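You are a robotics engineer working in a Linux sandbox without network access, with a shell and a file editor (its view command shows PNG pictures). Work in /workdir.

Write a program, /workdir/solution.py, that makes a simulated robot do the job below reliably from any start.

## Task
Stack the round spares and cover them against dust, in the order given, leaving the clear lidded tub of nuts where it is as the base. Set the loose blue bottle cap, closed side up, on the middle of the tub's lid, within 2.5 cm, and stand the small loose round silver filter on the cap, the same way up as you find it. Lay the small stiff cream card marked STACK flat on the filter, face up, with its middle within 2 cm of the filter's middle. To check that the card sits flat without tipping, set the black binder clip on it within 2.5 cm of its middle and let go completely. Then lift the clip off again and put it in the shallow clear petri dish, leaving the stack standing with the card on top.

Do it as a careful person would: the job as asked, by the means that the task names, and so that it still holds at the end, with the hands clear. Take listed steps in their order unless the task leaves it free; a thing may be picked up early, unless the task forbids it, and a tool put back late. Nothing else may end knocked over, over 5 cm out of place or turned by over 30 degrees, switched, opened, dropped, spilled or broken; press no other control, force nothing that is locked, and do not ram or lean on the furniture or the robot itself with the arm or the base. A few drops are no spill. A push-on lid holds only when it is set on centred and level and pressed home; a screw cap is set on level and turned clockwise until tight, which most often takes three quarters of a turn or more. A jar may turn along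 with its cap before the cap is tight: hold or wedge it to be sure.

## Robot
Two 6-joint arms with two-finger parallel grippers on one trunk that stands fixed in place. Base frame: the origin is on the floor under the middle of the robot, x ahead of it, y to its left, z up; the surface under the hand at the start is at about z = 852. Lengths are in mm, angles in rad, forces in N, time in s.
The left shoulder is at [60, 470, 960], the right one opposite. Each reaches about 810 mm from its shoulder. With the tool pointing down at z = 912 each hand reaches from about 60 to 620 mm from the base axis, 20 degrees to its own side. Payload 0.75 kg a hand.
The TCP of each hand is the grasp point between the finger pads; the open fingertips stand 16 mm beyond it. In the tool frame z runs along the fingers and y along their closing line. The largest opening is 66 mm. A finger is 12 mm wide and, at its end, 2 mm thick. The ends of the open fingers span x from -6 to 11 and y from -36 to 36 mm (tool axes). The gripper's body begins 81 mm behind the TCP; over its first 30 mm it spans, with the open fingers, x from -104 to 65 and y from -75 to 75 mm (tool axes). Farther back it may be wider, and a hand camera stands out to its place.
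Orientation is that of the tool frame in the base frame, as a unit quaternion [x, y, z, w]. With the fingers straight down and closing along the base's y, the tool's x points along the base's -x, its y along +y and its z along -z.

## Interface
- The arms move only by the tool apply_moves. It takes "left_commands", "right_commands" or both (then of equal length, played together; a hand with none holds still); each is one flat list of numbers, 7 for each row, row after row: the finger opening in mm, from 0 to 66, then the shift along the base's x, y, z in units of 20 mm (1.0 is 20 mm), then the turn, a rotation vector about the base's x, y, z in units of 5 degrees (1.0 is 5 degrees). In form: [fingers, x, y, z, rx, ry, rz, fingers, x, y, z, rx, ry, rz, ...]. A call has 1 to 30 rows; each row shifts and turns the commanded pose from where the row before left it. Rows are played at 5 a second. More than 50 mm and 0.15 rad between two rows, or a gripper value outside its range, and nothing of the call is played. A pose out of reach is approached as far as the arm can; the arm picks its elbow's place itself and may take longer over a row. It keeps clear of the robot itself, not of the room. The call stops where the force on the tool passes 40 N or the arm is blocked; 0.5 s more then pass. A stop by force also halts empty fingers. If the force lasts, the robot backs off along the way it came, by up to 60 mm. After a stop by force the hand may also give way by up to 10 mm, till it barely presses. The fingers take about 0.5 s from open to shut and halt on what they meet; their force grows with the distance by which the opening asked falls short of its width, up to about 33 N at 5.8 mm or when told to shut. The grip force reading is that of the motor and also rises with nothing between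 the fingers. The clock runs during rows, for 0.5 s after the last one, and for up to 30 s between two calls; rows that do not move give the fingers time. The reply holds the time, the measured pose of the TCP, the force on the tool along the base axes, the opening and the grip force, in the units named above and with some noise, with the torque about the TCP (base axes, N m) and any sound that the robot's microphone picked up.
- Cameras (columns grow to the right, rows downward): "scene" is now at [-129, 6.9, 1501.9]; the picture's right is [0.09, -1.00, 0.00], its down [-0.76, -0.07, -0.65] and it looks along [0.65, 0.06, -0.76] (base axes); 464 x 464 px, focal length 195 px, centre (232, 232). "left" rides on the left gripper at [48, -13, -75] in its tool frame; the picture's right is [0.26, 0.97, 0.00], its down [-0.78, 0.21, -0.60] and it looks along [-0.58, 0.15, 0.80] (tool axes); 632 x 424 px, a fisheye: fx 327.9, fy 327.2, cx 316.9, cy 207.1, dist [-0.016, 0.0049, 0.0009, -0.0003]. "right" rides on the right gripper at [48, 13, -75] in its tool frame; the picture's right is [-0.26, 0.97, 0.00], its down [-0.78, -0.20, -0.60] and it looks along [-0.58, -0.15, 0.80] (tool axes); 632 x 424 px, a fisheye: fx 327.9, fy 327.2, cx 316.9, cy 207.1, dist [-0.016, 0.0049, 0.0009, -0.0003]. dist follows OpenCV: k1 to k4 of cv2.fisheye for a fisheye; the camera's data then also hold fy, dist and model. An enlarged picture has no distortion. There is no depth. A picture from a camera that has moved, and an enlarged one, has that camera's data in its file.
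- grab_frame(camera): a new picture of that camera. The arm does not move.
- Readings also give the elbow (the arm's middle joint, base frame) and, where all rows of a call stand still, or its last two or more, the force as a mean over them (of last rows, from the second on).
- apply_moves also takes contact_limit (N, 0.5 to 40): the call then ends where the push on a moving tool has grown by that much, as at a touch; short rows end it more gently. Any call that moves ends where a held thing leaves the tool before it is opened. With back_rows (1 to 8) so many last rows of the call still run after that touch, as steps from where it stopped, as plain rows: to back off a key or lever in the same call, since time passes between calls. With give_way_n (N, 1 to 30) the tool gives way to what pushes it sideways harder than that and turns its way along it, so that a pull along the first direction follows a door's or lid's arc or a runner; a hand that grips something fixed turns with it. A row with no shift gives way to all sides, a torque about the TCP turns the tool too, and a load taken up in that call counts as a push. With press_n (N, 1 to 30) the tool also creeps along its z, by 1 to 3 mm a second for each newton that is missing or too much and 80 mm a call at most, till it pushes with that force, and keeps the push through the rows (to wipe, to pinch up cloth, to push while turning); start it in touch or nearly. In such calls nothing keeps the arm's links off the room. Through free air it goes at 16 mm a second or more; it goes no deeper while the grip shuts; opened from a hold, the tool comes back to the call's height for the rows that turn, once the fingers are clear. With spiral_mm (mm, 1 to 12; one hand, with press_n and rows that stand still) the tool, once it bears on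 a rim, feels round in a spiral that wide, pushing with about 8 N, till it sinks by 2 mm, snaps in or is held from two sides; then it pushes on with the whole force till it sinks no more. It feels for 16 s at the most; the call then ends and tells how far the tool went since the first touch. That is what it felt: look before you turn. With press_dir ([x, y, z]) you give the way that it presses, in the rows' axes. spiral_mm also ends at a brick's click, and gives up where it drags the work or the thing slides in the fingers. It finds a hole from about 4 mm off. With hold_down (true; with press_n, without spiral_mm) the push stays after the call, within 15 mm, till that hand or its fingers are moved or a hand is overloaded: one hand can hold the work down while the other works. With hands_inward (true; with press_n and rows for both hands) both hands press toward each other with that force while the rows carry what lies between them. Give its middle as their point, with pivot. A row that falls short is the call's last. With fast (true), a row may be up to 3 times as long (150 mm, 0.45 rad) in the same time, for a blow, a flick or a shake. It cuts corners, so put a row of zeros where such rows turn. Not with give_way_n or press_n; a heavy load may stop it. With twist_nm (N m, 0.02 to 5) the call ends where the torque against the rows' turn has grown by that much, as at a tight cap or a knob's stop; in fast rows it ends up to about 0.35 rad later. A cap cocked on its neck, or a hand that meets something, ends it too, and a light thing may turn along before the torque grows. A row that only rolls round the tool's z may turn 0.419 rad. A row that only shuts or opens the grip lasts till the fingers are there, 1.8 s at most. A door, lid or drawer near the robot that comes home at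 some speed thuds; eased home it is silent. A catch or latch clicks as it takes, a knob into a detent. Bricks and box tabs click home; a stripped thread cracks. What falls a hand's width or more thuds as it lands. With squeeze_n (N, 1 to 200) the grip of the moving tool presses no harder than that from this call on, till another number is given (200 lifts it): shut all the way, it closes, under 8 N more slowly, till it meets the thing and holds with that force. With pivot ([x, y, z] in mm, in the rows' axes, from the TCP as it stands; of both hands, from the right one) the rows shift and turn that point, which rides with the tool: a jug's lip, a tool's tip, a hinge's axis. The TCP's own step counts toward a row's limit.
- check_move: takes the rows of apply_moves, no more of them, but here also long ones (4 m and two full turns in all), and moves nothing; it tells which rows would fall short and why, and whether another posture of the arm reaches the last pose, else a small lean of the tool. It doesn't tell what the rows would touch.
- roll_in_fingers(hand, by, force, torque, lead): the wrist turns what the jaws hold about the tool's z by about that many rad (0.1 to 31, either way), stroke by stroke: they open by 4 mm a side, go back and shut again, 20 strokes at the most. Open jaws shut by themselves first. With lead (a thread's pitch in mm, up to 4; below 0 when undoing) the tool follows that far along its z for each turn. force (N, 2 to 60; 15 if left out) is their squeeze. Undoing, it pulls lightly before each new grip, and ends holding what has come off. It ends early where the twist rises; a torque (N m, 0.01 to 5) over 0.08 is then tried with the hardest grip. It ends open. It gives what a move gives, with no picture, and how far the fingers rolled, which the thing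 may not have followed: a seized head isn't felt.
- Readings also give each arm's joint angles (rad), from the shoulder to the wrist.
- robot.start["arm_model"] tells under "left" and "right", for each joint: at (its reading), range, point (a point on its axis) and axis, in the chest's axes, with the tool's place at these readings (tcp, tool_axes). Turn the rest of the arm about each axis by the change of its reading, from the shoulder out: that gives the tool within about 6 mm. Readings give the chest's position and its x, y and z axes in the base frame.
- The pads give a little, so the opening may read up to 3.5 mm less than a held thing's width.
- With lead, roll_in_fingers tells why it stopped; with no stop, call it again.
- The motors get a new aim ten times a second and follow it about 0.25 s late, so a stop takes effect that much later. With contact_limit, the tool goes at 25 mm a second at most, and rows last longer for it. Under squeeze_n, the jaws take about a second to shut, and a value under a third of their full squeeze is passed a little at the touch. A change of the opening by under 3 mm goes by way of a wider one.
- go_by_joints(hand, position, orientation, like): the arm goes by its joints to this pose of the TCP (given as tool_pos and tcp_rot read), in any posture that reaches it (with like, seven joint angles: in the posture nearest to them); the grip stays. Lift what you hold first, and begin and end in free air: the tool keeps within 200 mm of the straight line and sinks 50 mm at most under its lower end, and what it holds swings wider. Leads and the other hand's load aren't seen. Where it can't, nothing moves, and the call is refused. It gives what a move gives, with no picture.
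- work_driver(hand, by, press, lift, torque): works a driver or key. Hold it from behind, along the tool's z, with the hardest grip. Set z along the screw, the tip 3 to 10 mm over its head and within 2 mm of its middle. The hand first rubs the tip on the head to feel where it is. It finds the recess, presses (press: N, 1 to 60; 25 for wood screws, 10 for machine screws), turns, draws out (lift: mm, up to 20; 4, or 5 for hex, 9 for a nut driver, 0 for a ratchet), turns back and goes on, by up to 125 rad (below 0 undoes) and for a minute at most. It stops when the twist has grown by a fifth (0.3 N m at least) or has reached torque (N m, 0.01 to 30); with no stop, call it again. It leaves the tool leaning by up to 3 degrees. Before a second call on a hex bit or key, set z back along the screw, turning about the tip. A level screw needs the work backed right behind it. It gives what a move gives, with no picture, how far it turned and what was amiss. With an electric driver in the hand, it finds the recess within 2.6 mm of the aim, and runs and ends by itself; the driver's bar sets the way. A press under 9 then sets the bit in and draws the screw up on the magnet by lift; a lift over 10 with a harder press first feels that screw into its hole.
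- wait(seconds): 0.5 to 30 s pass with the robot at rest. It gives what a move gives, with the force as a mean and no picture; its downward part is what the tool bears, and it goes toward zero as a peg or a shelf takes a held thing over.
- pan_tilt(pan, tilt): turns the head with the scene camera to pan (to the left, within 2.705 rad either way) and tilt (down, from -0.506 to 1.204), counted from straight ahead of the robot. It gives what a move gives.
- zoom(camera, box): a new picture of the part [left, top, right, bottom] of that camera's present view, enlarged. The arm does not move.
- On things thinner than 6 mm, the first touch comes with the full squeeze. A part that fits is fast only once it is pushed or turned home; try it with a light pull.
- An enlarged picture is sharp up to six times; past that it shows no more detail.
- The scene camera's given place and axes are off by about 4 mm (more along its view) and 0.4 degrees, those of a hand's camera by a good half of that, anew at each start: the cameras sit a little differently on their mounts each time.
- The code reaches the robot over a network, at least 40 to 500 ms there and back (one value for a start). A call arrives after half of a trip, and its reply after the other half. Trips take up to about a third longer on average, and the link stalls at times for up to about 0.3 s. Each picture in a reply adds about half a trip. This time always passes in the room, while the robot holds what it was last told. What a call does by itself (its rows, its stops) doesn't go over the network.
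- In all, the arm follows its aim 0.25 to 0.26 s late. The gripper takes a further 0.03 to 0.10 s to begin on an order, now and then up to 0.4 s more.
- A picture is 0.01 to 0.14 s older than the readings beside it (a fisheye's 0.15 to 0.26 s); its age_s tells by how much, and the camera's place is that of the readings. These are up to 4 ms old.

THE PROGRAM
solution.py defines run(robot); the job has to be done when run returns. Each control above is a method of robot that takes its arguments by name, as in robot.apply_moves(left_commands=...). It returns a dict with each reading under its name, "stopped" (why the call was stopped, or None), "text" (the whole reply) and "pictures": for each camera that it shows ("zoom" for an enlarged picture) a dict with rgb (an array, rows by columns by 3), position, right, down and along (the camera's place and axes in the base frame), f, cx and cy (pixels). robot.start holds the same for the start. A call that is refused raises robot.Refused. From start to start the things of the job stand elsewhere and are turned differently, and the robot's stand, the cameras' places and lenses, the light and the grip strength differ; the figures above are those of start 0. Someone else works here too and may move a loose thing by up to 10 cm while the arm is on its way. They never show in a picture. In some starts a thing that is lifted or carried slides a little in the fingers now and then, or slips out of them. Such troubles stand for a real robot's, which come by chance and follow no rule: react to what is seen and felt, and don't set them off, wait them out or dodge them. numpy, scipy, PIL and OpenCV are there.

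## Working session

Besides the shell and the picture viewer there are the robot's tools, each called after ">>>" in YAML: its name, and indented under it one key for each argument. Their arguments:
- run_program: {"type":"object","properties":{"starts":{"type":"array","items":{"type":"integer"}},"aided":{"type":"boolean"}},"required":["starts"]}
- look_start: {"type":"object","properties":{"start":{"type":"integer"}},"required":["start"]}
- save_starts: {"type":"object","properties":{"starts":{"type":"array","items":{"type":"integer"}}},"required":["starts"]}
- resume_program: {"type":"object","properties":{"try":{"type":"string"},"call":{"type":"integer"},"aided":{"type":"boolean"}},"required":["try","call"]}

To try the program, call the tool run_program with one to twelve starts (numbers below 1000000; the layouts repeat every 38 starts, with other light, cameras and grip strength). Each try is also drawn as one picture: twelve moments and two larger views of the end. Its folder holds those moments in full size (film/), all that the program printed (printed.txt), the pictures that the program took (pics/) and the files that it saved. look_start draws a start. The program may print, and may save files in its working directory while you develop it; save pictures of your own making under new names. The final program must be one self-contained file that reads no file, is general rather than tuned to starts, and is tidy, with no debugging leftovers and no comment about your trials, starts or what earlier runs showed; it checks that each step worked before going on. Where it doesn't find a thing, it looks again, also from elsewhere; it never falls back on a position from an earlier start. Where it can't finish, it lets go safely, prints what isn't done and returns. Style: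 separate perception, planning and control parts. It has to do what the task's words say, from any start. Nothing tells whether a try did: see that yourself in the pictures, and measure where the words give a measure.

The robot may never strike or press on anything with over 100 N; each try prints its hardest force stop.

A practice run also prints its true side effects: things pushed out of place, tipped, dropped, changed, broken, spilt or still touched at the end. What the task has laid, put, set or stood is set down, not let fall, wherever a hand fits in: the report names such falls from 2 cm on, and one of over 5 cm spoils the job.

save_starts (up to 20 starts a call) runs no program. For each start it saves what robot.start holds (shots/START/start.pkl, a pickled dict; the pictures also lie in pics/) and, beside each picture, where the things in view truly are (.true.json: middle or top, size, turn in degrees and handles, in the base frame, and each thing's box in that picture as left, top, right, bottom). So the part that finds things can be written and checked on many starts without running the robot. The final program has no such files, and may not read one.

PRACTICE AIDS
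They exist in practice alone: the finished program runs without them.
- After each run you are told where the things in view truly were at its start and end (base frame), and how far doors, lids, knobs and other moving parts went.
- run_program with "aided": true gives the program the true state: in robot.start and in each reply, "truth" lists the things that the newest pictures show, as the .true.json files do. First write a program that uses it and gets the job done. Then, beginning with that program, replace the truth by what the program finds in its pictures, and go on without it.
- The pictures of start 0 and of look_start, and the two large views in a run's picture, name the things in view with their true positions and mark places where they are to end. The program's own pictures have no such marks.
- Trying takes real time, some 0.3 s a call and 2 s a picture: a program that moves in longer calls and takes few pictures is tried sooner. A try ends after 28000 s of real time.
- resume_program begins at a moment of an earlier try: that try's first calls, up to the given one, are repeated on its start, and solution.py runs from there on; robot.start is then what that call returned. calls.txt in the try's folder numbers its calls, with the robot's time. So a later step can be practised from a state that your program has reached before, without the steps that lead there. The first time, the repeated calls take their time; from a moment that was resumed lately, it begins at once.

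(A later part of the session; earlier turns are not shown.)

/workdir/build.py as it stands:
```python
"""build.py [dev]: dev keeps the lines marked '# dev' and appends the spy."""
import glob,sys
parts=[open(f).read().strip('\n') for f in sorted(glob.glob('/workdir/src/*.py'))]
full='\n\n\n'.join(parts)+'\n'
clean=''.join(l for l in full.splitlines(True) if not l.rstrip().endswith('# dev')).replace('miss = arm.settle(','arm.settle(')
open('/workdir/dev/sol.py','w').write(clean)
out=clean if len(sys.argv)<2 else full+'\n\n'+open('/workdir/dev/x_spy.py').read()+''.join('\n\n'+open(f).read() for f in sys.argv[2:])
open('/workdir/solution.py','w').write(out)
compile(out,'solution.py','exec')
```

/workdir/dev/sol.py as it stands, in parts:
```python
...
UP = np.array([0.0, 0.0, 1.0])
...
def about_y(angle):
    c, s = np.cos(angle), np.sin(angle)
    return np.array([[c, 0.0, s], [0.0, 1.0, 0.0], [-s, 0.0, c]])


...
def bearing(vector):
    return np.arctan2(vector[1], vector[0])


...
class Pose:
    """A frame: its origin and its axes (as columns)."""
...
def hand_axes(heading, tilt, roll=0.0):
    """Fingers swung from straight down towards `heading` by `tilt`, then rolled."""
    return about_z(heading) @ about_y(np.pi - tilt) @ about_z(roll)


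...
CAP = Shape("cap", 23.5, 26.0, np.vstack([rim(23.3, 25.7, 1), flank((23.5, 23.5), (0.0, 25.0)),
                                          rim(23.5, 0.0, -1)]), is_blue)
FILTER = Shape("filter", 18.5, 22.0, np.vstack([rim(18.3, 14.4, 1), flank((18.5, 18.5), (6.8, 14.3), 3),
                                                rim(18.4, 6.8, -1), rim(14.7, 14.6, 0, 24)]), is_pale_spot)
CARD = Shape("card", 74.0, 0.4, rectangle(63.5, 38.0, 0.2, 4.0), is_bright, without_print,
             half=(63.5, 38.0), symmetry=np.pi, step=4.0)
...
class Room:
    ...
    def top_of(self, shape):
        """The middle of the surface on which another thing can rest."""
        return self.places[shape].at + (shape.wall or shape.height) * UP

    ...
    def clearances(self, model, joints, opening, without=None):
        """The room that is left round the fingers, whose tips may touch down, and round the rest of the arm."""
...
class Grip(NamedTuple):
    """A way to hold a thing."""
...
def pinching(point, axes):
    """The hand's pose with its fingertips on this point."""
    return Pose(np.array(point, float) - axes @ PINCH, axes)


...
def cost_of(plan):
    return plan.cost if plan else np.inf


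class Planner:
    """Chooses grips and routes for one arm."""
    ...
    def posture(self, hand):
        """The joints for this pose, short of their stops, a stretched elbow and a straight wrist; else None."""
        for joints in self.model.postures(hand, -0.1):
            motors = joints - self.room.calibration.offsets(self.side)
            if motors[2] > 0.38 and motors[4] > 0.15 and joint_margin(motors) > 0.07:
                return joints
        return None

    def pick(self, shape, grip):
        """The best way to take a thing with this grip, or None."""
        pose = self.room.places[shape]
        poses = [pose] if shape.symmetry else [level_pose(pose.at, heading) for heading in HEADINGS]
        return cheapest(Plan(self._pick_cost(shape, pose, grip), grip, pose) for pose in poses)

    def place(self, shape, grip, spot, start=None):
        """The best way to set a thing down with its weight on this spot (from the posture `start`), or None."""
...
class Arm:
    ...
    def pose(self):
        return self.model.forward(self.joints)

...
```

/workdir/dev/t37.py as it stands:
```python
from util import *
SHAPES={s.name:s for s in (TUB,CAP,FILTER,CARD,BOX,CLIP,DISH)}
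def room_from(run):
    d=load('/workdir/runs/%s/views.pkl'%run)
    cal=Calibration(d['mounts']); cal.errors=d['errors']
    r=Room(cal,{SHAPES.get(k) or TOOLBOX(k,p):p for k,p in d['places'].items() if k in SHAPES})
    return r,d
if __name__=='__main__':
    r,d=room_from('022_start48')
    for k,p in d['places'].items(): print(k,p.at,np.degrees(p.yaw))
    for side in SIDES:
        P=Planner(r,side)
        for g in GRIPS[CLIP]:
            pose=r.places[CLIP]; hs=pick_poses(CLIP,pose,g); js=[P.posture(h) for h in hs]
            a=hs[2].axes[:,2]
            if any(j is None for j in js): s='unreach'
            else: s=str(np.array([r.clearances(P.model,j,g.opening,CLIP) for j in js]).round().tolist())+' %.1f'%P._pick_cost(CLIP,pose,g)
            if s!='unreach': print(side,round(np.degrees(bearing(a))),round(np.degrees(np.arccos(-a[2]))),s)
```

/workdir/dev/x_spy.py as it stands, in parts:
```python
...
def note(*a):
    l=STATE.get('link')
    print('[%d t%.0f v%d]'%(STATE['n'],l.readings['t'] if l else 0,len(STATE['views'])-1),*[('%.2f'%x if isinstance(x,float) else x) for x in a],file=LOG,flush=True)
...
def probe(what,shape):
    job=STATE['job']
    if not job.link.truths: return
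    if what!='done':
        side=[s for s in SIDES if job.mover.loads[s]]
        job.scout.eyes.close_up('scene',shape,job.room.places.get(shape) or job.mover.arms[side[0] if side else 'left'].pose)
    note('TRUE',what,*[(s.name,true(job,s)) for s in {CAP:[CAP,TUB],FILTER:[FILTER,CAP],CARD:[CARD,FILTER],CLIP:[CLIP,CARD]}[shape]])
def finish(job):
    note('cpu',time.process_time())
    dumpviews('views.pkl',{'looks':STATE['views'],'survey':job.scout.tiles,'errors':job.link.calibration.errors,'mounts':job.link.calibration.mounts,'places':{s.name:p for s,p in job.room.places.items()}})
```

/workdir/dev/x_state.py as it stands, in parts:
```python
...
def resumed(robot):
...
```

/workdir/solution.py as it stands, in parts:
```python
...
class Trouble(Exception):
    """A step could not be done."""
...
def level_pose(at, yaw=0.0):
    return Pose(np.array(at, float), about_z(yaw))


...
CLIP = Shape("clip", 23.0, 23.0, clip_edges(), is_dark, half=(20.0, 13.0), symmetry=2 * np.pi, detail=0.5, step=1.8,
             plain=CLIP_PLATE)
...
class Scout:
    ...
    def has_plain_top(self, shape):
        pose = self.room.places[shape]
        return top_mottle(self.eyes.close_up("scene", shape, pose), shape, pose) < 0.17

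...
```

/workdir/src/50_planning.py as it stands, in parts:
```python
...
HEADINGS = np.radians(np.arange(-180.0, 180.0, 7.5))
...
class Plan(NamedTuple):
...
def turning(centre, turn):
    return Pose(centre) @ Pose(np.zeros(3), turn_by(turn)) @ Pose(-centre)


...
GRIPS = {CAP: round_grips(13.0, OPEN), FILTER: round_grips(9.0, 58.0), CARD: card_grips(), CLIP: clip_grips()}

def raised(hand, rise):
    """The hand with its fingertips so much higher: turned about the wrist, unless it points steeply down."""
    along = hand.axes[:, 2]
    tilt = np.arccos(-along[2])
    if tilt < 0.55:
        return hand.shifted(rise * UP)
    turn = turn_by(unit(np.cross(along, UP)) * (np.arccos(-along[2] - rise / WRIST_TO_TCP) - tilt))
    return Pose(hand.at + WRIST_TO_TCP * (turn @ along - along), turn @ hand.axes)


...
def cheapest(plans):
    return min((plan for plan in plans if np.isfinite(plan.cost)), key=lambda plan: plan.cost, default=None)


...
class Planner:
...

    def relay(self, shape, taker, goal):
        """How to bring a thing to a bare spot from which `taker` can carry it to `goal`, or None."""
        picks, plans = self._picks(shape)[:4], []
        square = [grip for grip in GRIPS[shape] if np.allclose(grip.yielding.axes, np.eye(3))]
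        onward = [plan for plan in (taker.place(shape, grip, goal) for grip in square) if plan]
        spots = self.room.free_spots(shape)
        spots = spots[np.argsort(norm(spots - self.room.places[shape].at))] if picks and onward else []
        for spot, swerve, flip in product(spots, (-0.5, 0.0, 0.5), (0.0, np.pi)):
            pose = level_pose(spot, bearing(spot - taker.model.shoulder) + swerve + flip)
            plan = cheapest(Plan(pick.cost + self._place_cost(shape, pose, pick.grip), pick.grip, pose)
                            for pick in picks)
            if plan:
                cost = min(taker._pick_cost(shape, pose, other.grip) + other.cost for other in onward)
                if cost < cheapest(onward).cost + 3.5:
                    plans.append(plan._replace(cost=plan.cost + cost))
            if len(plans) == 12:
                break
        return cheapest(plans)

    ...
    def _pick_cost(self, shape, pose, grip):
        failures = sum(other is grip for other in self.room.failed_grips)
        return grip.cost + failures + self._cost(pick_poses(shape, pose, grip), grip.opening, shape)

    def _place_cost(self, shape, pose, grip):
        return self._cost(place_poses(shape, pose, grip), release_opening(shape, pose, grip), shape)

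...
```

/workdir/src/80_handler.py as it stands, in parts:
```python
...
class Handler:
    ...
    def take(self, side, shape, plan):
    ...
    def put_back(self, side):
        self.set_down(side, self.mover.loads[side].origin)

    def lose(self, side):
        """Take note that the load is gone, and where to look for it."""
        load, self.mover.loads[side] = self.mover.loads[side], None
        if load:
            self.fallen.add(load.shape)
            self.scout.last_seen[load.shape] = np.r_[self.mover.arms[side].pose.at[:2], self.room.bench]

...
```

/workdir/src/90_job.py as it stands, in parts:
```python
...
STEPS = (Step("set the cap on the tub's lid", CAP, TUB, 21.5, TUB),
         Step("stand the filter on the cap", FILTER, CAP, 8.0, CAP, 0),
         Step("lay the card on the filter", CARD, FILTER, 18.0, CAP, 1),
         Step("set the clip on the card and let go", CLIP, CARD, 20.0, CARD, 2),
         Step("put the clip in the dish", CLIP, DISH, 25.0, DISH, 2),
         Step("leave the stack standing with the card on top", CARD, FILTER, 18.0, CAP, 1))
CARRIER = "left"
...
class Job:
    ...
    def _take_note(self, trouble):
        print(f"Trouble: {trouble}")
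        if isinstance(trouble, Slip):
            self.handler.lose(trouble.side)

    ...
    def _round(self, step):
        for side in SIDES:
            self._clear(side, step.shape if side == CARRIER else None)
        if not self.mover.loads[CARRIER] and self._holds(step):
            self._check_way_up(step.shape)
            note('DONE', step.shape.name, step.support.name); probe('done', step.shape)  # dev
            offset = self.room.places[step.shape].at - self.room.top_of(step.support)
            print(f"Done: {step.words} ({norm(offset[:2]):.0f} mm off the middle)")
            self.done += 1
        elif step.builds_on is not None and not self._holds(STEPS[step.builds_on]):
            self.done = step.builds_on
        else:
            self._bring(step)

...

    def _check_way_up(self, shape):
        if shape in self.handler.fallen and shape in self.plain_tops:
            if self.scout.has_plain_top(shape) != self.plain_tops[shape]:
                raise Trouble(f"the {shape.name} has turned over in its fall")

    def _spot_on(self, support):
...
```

```bash
cd /workdir/dev; cat > t73.py <<'E'
from t37 import *
import glob
OVER=Pose(FILTER.height*UP,about_y(np.pi))
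seen=set()
for f in sorted(glob.glob('/workdir/runs/0[34]*/views.pkl')):
    run=f.split('/')[-2]; lay=int(run.split('start')[1])%38
    if lay in seen or run[:3] in ('031','032','040','041','047','048'): continue
    r,d=room_from(run)
    if FILTER not in r.places or r.places[FILTER].at[2]<990: continue
    seen.add(lay); r.places.pop(CARD,None); P=Planner(r,'left'); out=[]
    for roll in (0.0,np.pi):
        for h in (11.0,):
            g=Grip(pinching((0,0,h),hand_axes(0,np.pi/2,roll)),50.0)
            pk=P.pick(FILTER,g); pl=P.place(FILTER,g,r.top_of(CAP))
            def s(p):
                if not p: return 'none'
                hand=p.pose@g.hand; q=P.posture(hand)
                return '%.1f h%d q%s c%s'%(p.cost,np.degrees(bearing(hand.axes[:,2])),q[2:].round(1),np.round(r.clearances(P.model,q,50.0,FILTER)))
            out.append(s(pk)+' / %.1f'%cost_of(pl))
    print(run[4:],r.places[FILTER].at[:2].round(),' || '.join(out))
E
timeout 550 python3 t73.py
```

```text
start65 [645.  91.] 1.0 h-52 q[ 1.3  2.3  0.7 -2.4] c[ 8. 36.] / 1.0 || 0.9 h-52 q[1.3 2.3 0.7 0.7] c[ 6. 36.] / 0.9
start69 [585. 134.] 1.4 h-52 q[ 1.7  2.4  0.8 -2.6] c[ 9. 25.] / 2.4 || 1.0 h-52 q[1.7 2.4 0.8 0.6] c[ 8. 26.] / 1.4
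start71 [658. 153.] 1.5 h-45 q[ 1.5  2.4  0.7 -2.6] c[ 9. 23.] / 2.4 || 1.1 h-7 q[ 1.5 -2.3  0.7 -0.7] c[ 7. 22.] / 1.5
start77 [633.  66.] 1.0 h-14 q[ 1.3 -2.3  0.7  2.4] c[ 7. 33.] / 1.1 || 1.1 h-59 q[1.3 2.1 0.7 0.9] c[ 5. 35.] / 0.9
start78 [439.  43.] 1.4 h-67 q[ 2.   2.5  0.9 -2.7] c[ 9. 26.] / 2.3 || 1.0 h-75 q[1.9 2.3 1.  0.6] c[ 7. 26.] / 1.3
start79 [561.  75.] 1.7 h-22 q[ 1.7 -2.5  0.8  2.6] c[ 8. 22.] / 2.5 || 1.1 h-59 q[1.7 2.3 0.8 0.6] c[ 7. 23.] / 1.4
start80 [645. 184.] 1.7 h-45 q[ 1.5  2.4  0.7 -2.5] c[ 8. 22.] / 2.5 || 1.2 h-7 q[ 1.5 -2.4  0.7 -0.6] c[ 7. 22.] / 1.5
start81 [538. 136.] 1.4 h-22 q[ 2.  -2.7  0.8  2.8] c[ 9. 26.] / 2.4 || 1.0 h-59 q[1.9 2.3 0.9 0.6] c[ 7. 27.] / 1.3
start82 [650.  91.] 1.0 h-52 q[ 1.4  2.3  0.7 -2.4] c[ 8. 38.] / 1.0 || 0.9 h-59 q[1.3 2.1 0.8 0.9] c[ 7. 37.] / 0.9
start83 [619.  86.] 1.4 h-52 q[ 1.5  2.4  0.7 -2.5] c[ 8. 24.] / 2.1 || 1.0 h-59 q[1.4 2.2 0.8 0.8] c[ 7. 24.] / 1.2
start85 [584.  84.] 1.6 h-59 q[ 1.6  2.3  0.8 -2.5] c[ 8. 24.] / 2.3 || 1.1 h-59 q[1.6 2.3 0.8 0.7] c[ 6. 24.] / 1.3
start86 [617. 101.] 1.6 h-52 q[ 1.5  2.4  0.7 -2.5] c[ 8. 23.] / 2.3 || 1.2 h-59 q[1.4 2.1 0.8 0.8] c[ 6. 23.] / 1.3
start87 [657. 179.] 1.3 h-7 q[ 1.5 -2.4  0.7  2.5] c[ 9. 25.] / 2.1 || 1.0 h-52 q[1.4 2.1 0.8 0.8] c[ 7. 26.] / 1.2
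start88 [546.  91.] 1.6 h-22 q[ 1.8 -2.6  0.8  2.7] c[ 8. 23.] / 2.4 || 1.1 h-14 q[ 1.7 -2.3  0.9 -0.6] c[ 7. 23.] / 1.3
start89 [628. 100.] 1.4 h-52 q[ 1.5  2.3  0.7 -2.5] c[ 8. 25.] / 2.1 || 1.0 h-52 q[1.5 2.4 0.7 0.7] c[ 6. 25.] / 1.2
start90 [583. 135.] 1.5 h-52 q[ 1.8  2.4  0.8 -2.6] c[ 8. 24.] / 2.5 || 1.1 h-59 q[1.7 2.2 0.9 0.7] c[ 7. 25.] / 1.5
start91 [685. 102.] 0.9 h-7 q[ 1.2 -2.1  0.7  2.2] c[ 8. 37.] / 1.0 || 0.8 h-52 q[1.2 2.2 0.7 0.8] c[ 7. 40.] / 0.9
start92 [620.  84.] 0.9 h-52 q[ 1.5  2.4  0.7 -2.5] c[ 9. 37.] / 1.0 || 0.9 h-14 q[ 1.5 -2.3  0.7 -0.7] c[ 7. 36.] / 1.0
start93 [544.  69.] 1.8 h-59 q[ 1.7  2.4  0.8 -2.6] c[ 8. 21.] / 2.5 || 1.3 h-14 q[ 1.7 -2.2  0.9 -0.7] c[ 6. 22.] / 1.4
start94 [564.  73.] 1.6 h-59 q[ 1.6  2.3  0.8 -2.5] c[ 8. 23.] / 2.4 || 1.1 h-59 q[1.6 2.3 0.8 0.6] c[ 7. 23.] / 1.3
start95 [670. 132.] 0.9 h-45 q[ 1.3  2.3  0.6 -2.4] c[ 8. 35.] / 1.0 || 0.9 h-52 q[1.2 2.1 0.7 0.9] c[ 7. 35.] / 0.9
start97 [666. 116.] 1.0 h-52 q[ 1.3  2.2  0.7 -2.3] c[ 9. 37.] / 1.0 || 0.9 h-52 q[1.3 2.2 0.7 0.8] c[ 7. 37.] / 0.9
start102 [653. 127.] 1.0 h-7 q[ 1.4 -2.2  0.7  2.4] c[ 8. 35.] / 1.1 || 0.9 h-52 q[1.4 2.2 0.7 0.8] c[ 7. 36.] / 0.9
start75 [491.  73.] 1.4 h-29 q[ 1.9 -2.7  0.8  2.8] c[ 9. 25.] / 2.5 || 1.0 h-67 q[1.8 2.3 0.9 0.6] c[ 7. 26.] / 1.3
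```

```bash
cd /workdir; cp solution.py dev/clean_049.txt; python3 - <<'E'
def sub(f,a,b,n=1):
    s=open(f).read(); assert s.count(a)==n,(f,a,s.count(a)); open(f,'w').write(s.replace(a,b))
f='src/50_planning.py'
sub(f,'''def raised(hand, rise):''','''def side_grip(shape):
    """On a round thing with the hand level and its camera on top, so that a roll of the wrist turns the thing over."""
    return Grip(pinching(shape.height / 2 * UP, hand_axes(0.0, np.pi / 2, np.pi)), GRIPS[shape][0].opening)


def turned_over(shape, grip):
    return grip._replace(hand=turning(shape.height / 2 * UP, np.array([np.pi, 0.0, 0.0])) @ grip.hand)


def raised(hand, rise):''')
sub(f,'''    def relay(self, shape, taker, goal):''','''    def turn_over(self, shape):
        """The best way to take a round thing such that it can be put back the other way up, or None."""
        grip = side_grip(shape)
        poses = [level_pose(self.room.places[shape].at, heading) for heading in HEADINGS]
        return cheapest(Plan(self._pick_cost(shape, pose, grip) + self._place_cost(shape, pose, turned_over(shape, grip)),
                             grip, pose) for pose in poses)

    def relay(self, shape, taker, goal):''')
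f='src/80_handler.py'
sub(f,'''    def lose(self, side):''','''    def turn_over(self, side, shape, plan):
        self.take(side, shape, plan)
        load = self.mover.loads[side]
        self.mover.loads[side] = load._replace(grip=turned_over(shape, load.grip))
        self.put_back(side)

    def lose(self, side):''')
f='src/90_job.py'
sub(f,'''            self._check_way_up(step.shape)
''','''            if self._has_turned_over(step.shape):
                return self._turn_back(step.shape)
''')
sub(f,'''    def _check_way_up(self, shape):
        if shape in self.handler.fallen and shape in self.plain_tops:
            if self.scout.has_plain_top(shape) != self.plain_tops[shape]:
                raise Trouble(f"the {shape.name} has turned over in its fall")
''','''    def _has_turned_over(self, shape):
        return (shape in self.handler.fallen and shape in self.plain_tops
                and self.scout.has_plain_top(shape) != self.plain_tops[shape])

    def _turn_back(self, shape):
        print(f"Trouble: the {shape.name} is upside down")
        plan = self.mover.planners[CARRIER].turn_over(shape)
        note('turn', cost_of(plan))  # dev
        if plan is None:
            raise Trouble(f"no hand can turn the {shape.name} over")
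        self.handler.turn_over(CARRIER, shape, plan)
''')
E
cat > dev/x15.py <<'E'
def run(robot):
    job=resumed(robot); room=job.room
    room.places.pop(CARD); room.places.pop(CLIP)
    job.handler.fallen.add(FILTER)
    try:
        for want in (False,True,False):
            job.done=1; job.plain_tops[FILTER]=want
            for _ in range(6):
                try: job._round(STEPS[1])
                except Mishap as m: job._take_note(m); note('MISHAP',m); probe('mishap',FILTER)
                if job.done==2: break
    finally: finish(job)
E
python3 build.py dev dev/x_state.py dev/x15.py
```

```text
(no output)
```

>>> resume_program:
  try: "033_start87"
  call: 131
  aided: true

```text
start 87: the program ran to its end; ended at 412 s after 89 calls; force stops 0; side effects: none; picture: runs/050_start87/film.png
truly, at the start (base frame, mm): cap middle [650.0, 300.0, 865.0], turned -90.0 degrees; tub lid middle [664.0, 173.0, 973.0], turned 154.0 degrees; spare filter middle [557.0, 365.0, 863.0], turned -85.0 degrees; sample card middle [470.0, -155.0, 918.0], turned -90.0 degrees; binder clip middle [553.0, -28.0, 858.0], turned 41.0 degrees; weighing dish top [483.0, 157.0, 856.0], turned 15.0 degrees; pump button middle [323.0, 797.0, 1042.0], slid to -0.0 (shut 0.0, open 2.0); right lid latch middle [348.0, 735.0, 978.0], turned to 90.0 degrees (shut 0.0, open 90.0); printer flap middle [322.0, 845.0, 985.0], turned to 0.0 degrees (shut 0.0, open 80.0); print button middle [325.0, 892.0, 1042.0], slid to -0.0 (shut 0.0, open 2.0); box of nitrile gloves middle [470.0, -220.0, 885.0], turned -90.0 degrees; analyser lid middle [380.0, 982.0, 1181.0], turned to 183.5 degrees (shut 0.0, open 184.0); clip jaw middle [552.0, -27.0, 864.0], turned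 to -0.0 degrees (shut 0.0, open 35.0); petri dish middle [483.0, 157.0, 859.0], turned 15.0 degrees; mains connector middle [604.0, -11.0, 860.0], turned 0.0 degrees; left fuse cap middle [324.0, 1063.0, 915.0], turned -91.0 degrees
truly, at the end (base frame, mm): cap middle [660.0, 174.0, 987.0], turned -51.0 degrees; tub lid middle [662.0, 174.0, 973.0], turned 154.0 degrees; spare filter middle [658.0, 172.0, 1011.0], turned 28.0 degrees; sample card middle [470.0, -155.0, 918.0], turned -90.0 degrees; weighing dish top [483.0, 157.0, 856.0], turned 15.0 degrees; box of nitrile gloves middle [470.0, -220.0, 885.0], turned -90.0 degrees; left toolbox latch middle [632.0, -339.0, 991.0], turned to -0.0 degrees (shut 0.0, open 100.0); right lid latch middle [348.0, 735.0, 978.0], turned to 90.0 degrees (shut 0.0, open 90.0)
truly, parts that move: pump button slides from 0 (shut) to 2 (open) mm: -0 at the start, -0 to -0 on the way, -0 at the end; right lid latch turns from 0 (shut) to 90 (open) degrees: 90 at the start, 90 to 90 on the way, 90 at the end; printer flap turns from 0 (shut) to 80 (open) degrees: 0 at the start, 0 to 0 on the way, 0 at the end; print button slides from 0 (shut) to 2 (open) mm: -0 at the start, -0 to -0 on the way, -0 at the end; analyser lid turns from 0 (shut) to 184 (open) degrees: 183.5 at the start, 183.5 to 183.5 on the way, 183.5 at the end; clip jaw turns from 0 (shut) to 35 (open) degrees: -0 at the start, -0 to -0 on the way, -0 at the end; left toolbox latch turns from 0 (shut) to 100 (open) degrees: -0 at the start, -0 to -0 on the way, -0 at the end; tool drawer slides from 0 (shut) to 360 (open) mm: 0 at the start, 0 to 0 on the way, 0 at the end
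Trouble: the filter is upside down
Done: stand the filter on the cap (2 mm off the middle)
Trouble: the filter is upside down
Done: stand the filter on the cap (2 mm off the middle)
Trouble: the filter is upside down
Done: stand the filter on the cap (2 mm off the middle)
```

```bash
cd /workdir && awk 'length>120 {print FILENAME": "FNR": "length}' src/*.py; python3 build.py; wc -l solution.py; awk 'length>120' solution.py | head; tail -40 runs/050_start87/log.txt | cut -c1-200
```

```text
src/50_planning.py: 325: 122
src/70_scout.py: 87: 174
src/70_scout.py: 91: 160
src/70_scout.py: 107: 123
src/70_scout.py: 137: 165
2220 solution.py
        return cheapest(Plan(self._pick_cost(shape, pose, grip) + self._place_cost(shape, pose, turned_over(shape, grip)),
[24 t288 v7] eased [-0.1  -1.11  2.16]
[25 t288 v8] TRUE down ('filter', ([659.0, 172.0, 1012.0], 28.0, 1, [1000.0, 1024.0])) ('cap', ([660.0, 173.0, 987.0], -50.0, 0, [974.0, 1000.0]))
[30 t302 v9] scene filter 0.71 [ 0.65 -1.    0.  ] 0.00
[31 t302 v10] DONE filter cap
[31 t302 v10] TRUE done ('filter', ([659.0, 172.0, 1011.0], 28.0, 0, [1000.0, 1022.0])) ('cap', ([660.0, 173.0, 987.0], -50.0, 0, [974.0, 1000.0]))
[32 t302 v11] scene filter 0.70 [0.13 0.1  0.  ] 0.00
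[33 t302 v12] turn 2.77
[36 t311 v13] close filter 0.59 [-1.32 -0.31  1.24] 0.00
[38 t315 v13] settle 0.88
[39 t315 v14] close filter 0.73 [-0.37  0.21 -0.19] 0.00
[40 t318 v14] eased [0.11 0.67 1.51]
[41 t321 v14] width 36.10
[44 t325 v15] TRUE lifted ('filter', ([639.0, 173.0, 1035.0], 28.0, 2, [1023.0, 1047.0])) ('cap', ([660.0, 173.0, 987.0], -50.0, 0, [974.0, 1000.0]))
[45 t325 v16] held filter 0.57 [-0.23 -0.08  1.78] [ 0.    0.94 -0.12] 36.10
[48 t337 v17] held filter 0.41 [-0.06 -0.46  1.2 ] [-0.02  0.66 -0.66] 36.10
[49 t340 v17] settle 0.53
[50 t340 v18] held filter 0.44 [0.26 0.03 0.15] [-0.   -0.68 -0.15] 36.10
[51 t343 v18] eased [ 0.32 -0.01  1.34]
[52 t343 v19] TRUE down ('filter', ([659.0, 172.0, 1012.0], -28.0, 179, [1000.0, 1023.0])) ('cap', ([660.0, 173.0, 987.0], -50.0, 0, [974.0, 1000.0]))
[57 t356 v20] scene filter 0.62 [ 1.82 -0.27  0.  ] 0.00
[58 t356 v21] DONE filter cap
[58 t356 v21] TRUE done ('filter', ([659.0, 172.0, 1011.0], -28.0, 180, [1000.0, 1022.0])) ('cap', ([660.0, 173.0, 987.0], -50.0, 0, [974.0, 1000.0]))
[59 t356 v22] scene filter 0.64 [-0.02  0.17  0.  ] 0.00
[60 t356 v23] turn 2.79
[63 t365 v24] close filter 0.54 [-1.32 -0.27  1.29] 0.00
[65 t370 v24] settle 1.34
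[66 t370 v25] close filter 0.60 [-0.14  0.04 -0.29] 0.00
[67 t373 v25] eased [0.84 2.48 0.62]
[68 t376 v25] width 36.00
[71 t379 v26] TRUE lifted ('filter', ([640.0, 174.0, 1036.0], -28.0, 178, [1024.0, 1048.0])) ('cap', ([660.0, 174.0, 987.0], -51.0, 0, [974.0, 1000.0]))
[72 t379 v27] held filter 0.41 [ 0.48 -0.01  0.12] [ 0.    0.22 -0.16] 36.00
[75 t392 v28] held filter 0.44 [ 0.01 -0.26  1.34] [-0.    0.09 -0.19] 36.00
[76 t395 v28] settle 0.45
[77 t395 v29] held filter 0.48 [-0.22 -0.17  0.01] [-0.   -0.63  0.01] 36.00
[78 t398 v29] eased [-0.1   0.46  1.79]
[79 t398 v30] TRUE down ('filter', ([658.0, 172.0, 1011.0], 28.0, 0, [1000.0, 1022.0])) ('cap', ([660.0, 174.0, 987.0], -51.0, 0, [974.0, 1000.0]))
[84 t411 v31] scene filter 0.71 [0.81 0.37 0.  ] 0.00
[85 t411 v32] DONE filter cap
[85 t411 v32] TRUE done ('filter', ([658.0, 172.0, 1011.0], 28.0, 0, [1000.0, 1022.0])) ('cap', ([660.0, 174.0, 987.0], -51.0, 0, [974.0, 1000.0]))
[85 t411 v32] cpu 9.31
```

```bash
cd /workdir && sed -n 305,335p src/50_planning.py; cat build.py
```

```text
                return own
            return own + 0.1 * np.abs(self.posture(pose @ grip.hand) - start).sum()

        poses = [leaning(shape, resting(shape, spot, heading), grip, lean)
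                 for heading, lean in product(HEADINGS, (0.0,) if shape is CARD else LEANS)]
        return cheapest(Plan(cost(pose), grip, pose) for pose in poses)

    def transfer(self, shape, spot):
        """The best way to take a thing such that it can be set down on this spot, or None.

        A thing that the fingers have to turn square may stay askew in them, and is then not safe to carry far."""
        picks = sorted((pick._replace(cost=pick.cost + 40.0 * pick.grip.yielding.yaw ** 2)
                        for pick in self._picks(shape)), key=cost_of)
        return cheapest(pick._replace(cost=pick.cost + cost_of(self.place(shape, pick.grip, spot)))
                        for pick in picks[:20])

    def turn_over(self, shape):
        """The best way to take a round thing such that it can be put back the other way up, or None."""
        grip = side_grip(shape)
        poses = [level_pose(self.room.places[shape].at, heading) for heading in HEADINGS]
        return cheapest(Plan(self._pick_cost(shape, pose, grip) + self._place_cost(shape, pose, turned_over(shape, grip)),
                             grip, pose) for pose in poses)

    def relay(self, shape, taker, goal):
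        """How to bring a thing to a bare spot from which `taker` can carry it to `goal`, or None."""
        picks, plans = self._picks(shape)[:4], []
        square = [grip for grip in GRIPS[shape] if np.allclose(grip.yielding.axes, np.eye(3))]
        onward = [plan for plan in (taker.place(shape, grip, goal) for grip in square) if plan]
        spots = self.room.free_spots(shape)
        spots = spots[np.argsort(norm(spots - self.room.places[shape].at))] if picks and onward else []
        for spot, swerve, flip in product(spots, (-0.5, 0.0, 0.5), (0.0, np.pi)):
"""build.py [dev]: dev keeps the lines marked '# dev' and appends the spy."""
import glob,sys
parts=[open(f).read().strip('\n') for f in sorted(glob.glob('/workdir/src/*.py'))]
full='\n\n\n'.join(parts)+'\n'
clean=''.join(l for l in full.splitlines(True) if not l.rstrip().endswith('# dev')).replace('miss = arm.settle(','arm.settle(')
open('/workdir/dev/sol.py','w').write(clean)
out=clean if len(sys.argv)<2 else full+'\n\n'+open('/workdir/dev/x_spy.py').read()+''.join('\n\n'+open(f).read() for f in sys.argv[2:])
open('/workdir/solution.py','w').write(out)
compile(out,'solution.py','exec')
```

```bash
cd /workdir && python3 - <<'E'
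p='src/50_planning.py'
s=open(p).read()
old='''        grip = side_grip(shape)
        poses = [level_pose(self.room.places[shape].at, heading) for heading in HEADINGS]
        return cheapest(Plan(self._pick_cost(shape, pose, grip) + self._place_cost(shape, pose, turned_over(shape, grip)),
                             grip, pose) for pose in poses)
'''
new='''        grip = side_grip(shape)
        over = turned_over(shape, grip)
        poses = [level_pose(self.room.places[shape].at, heading) for heading in HEADINGS]
        return cheapest(Plan(self._pick_cost(shape, pose, grip) + self._place_cost(shape, pose, over), grip, pose)
                        for pose in poses)
'''
assert old in s
open(p,'w').write(s.replace(old,new))
E
python3 build.py; awk 'length>120' solution.py | head; grep -n -i -E "# dev|log\(|start [0-9]|trial|debug|pickle|open\(" solution.py | head; python3 -m pyflakes solution.py 2>&1 | head; cp solution.py dev/clean_051.txt
```

```text
341:    return np.log(view.rgb.astype(np.float32).mean(-1) + 4.0)
891:    image = np.log(view.rgb.astype(np.float32) + 4.0)
python3.13: No module named pyflakes
```

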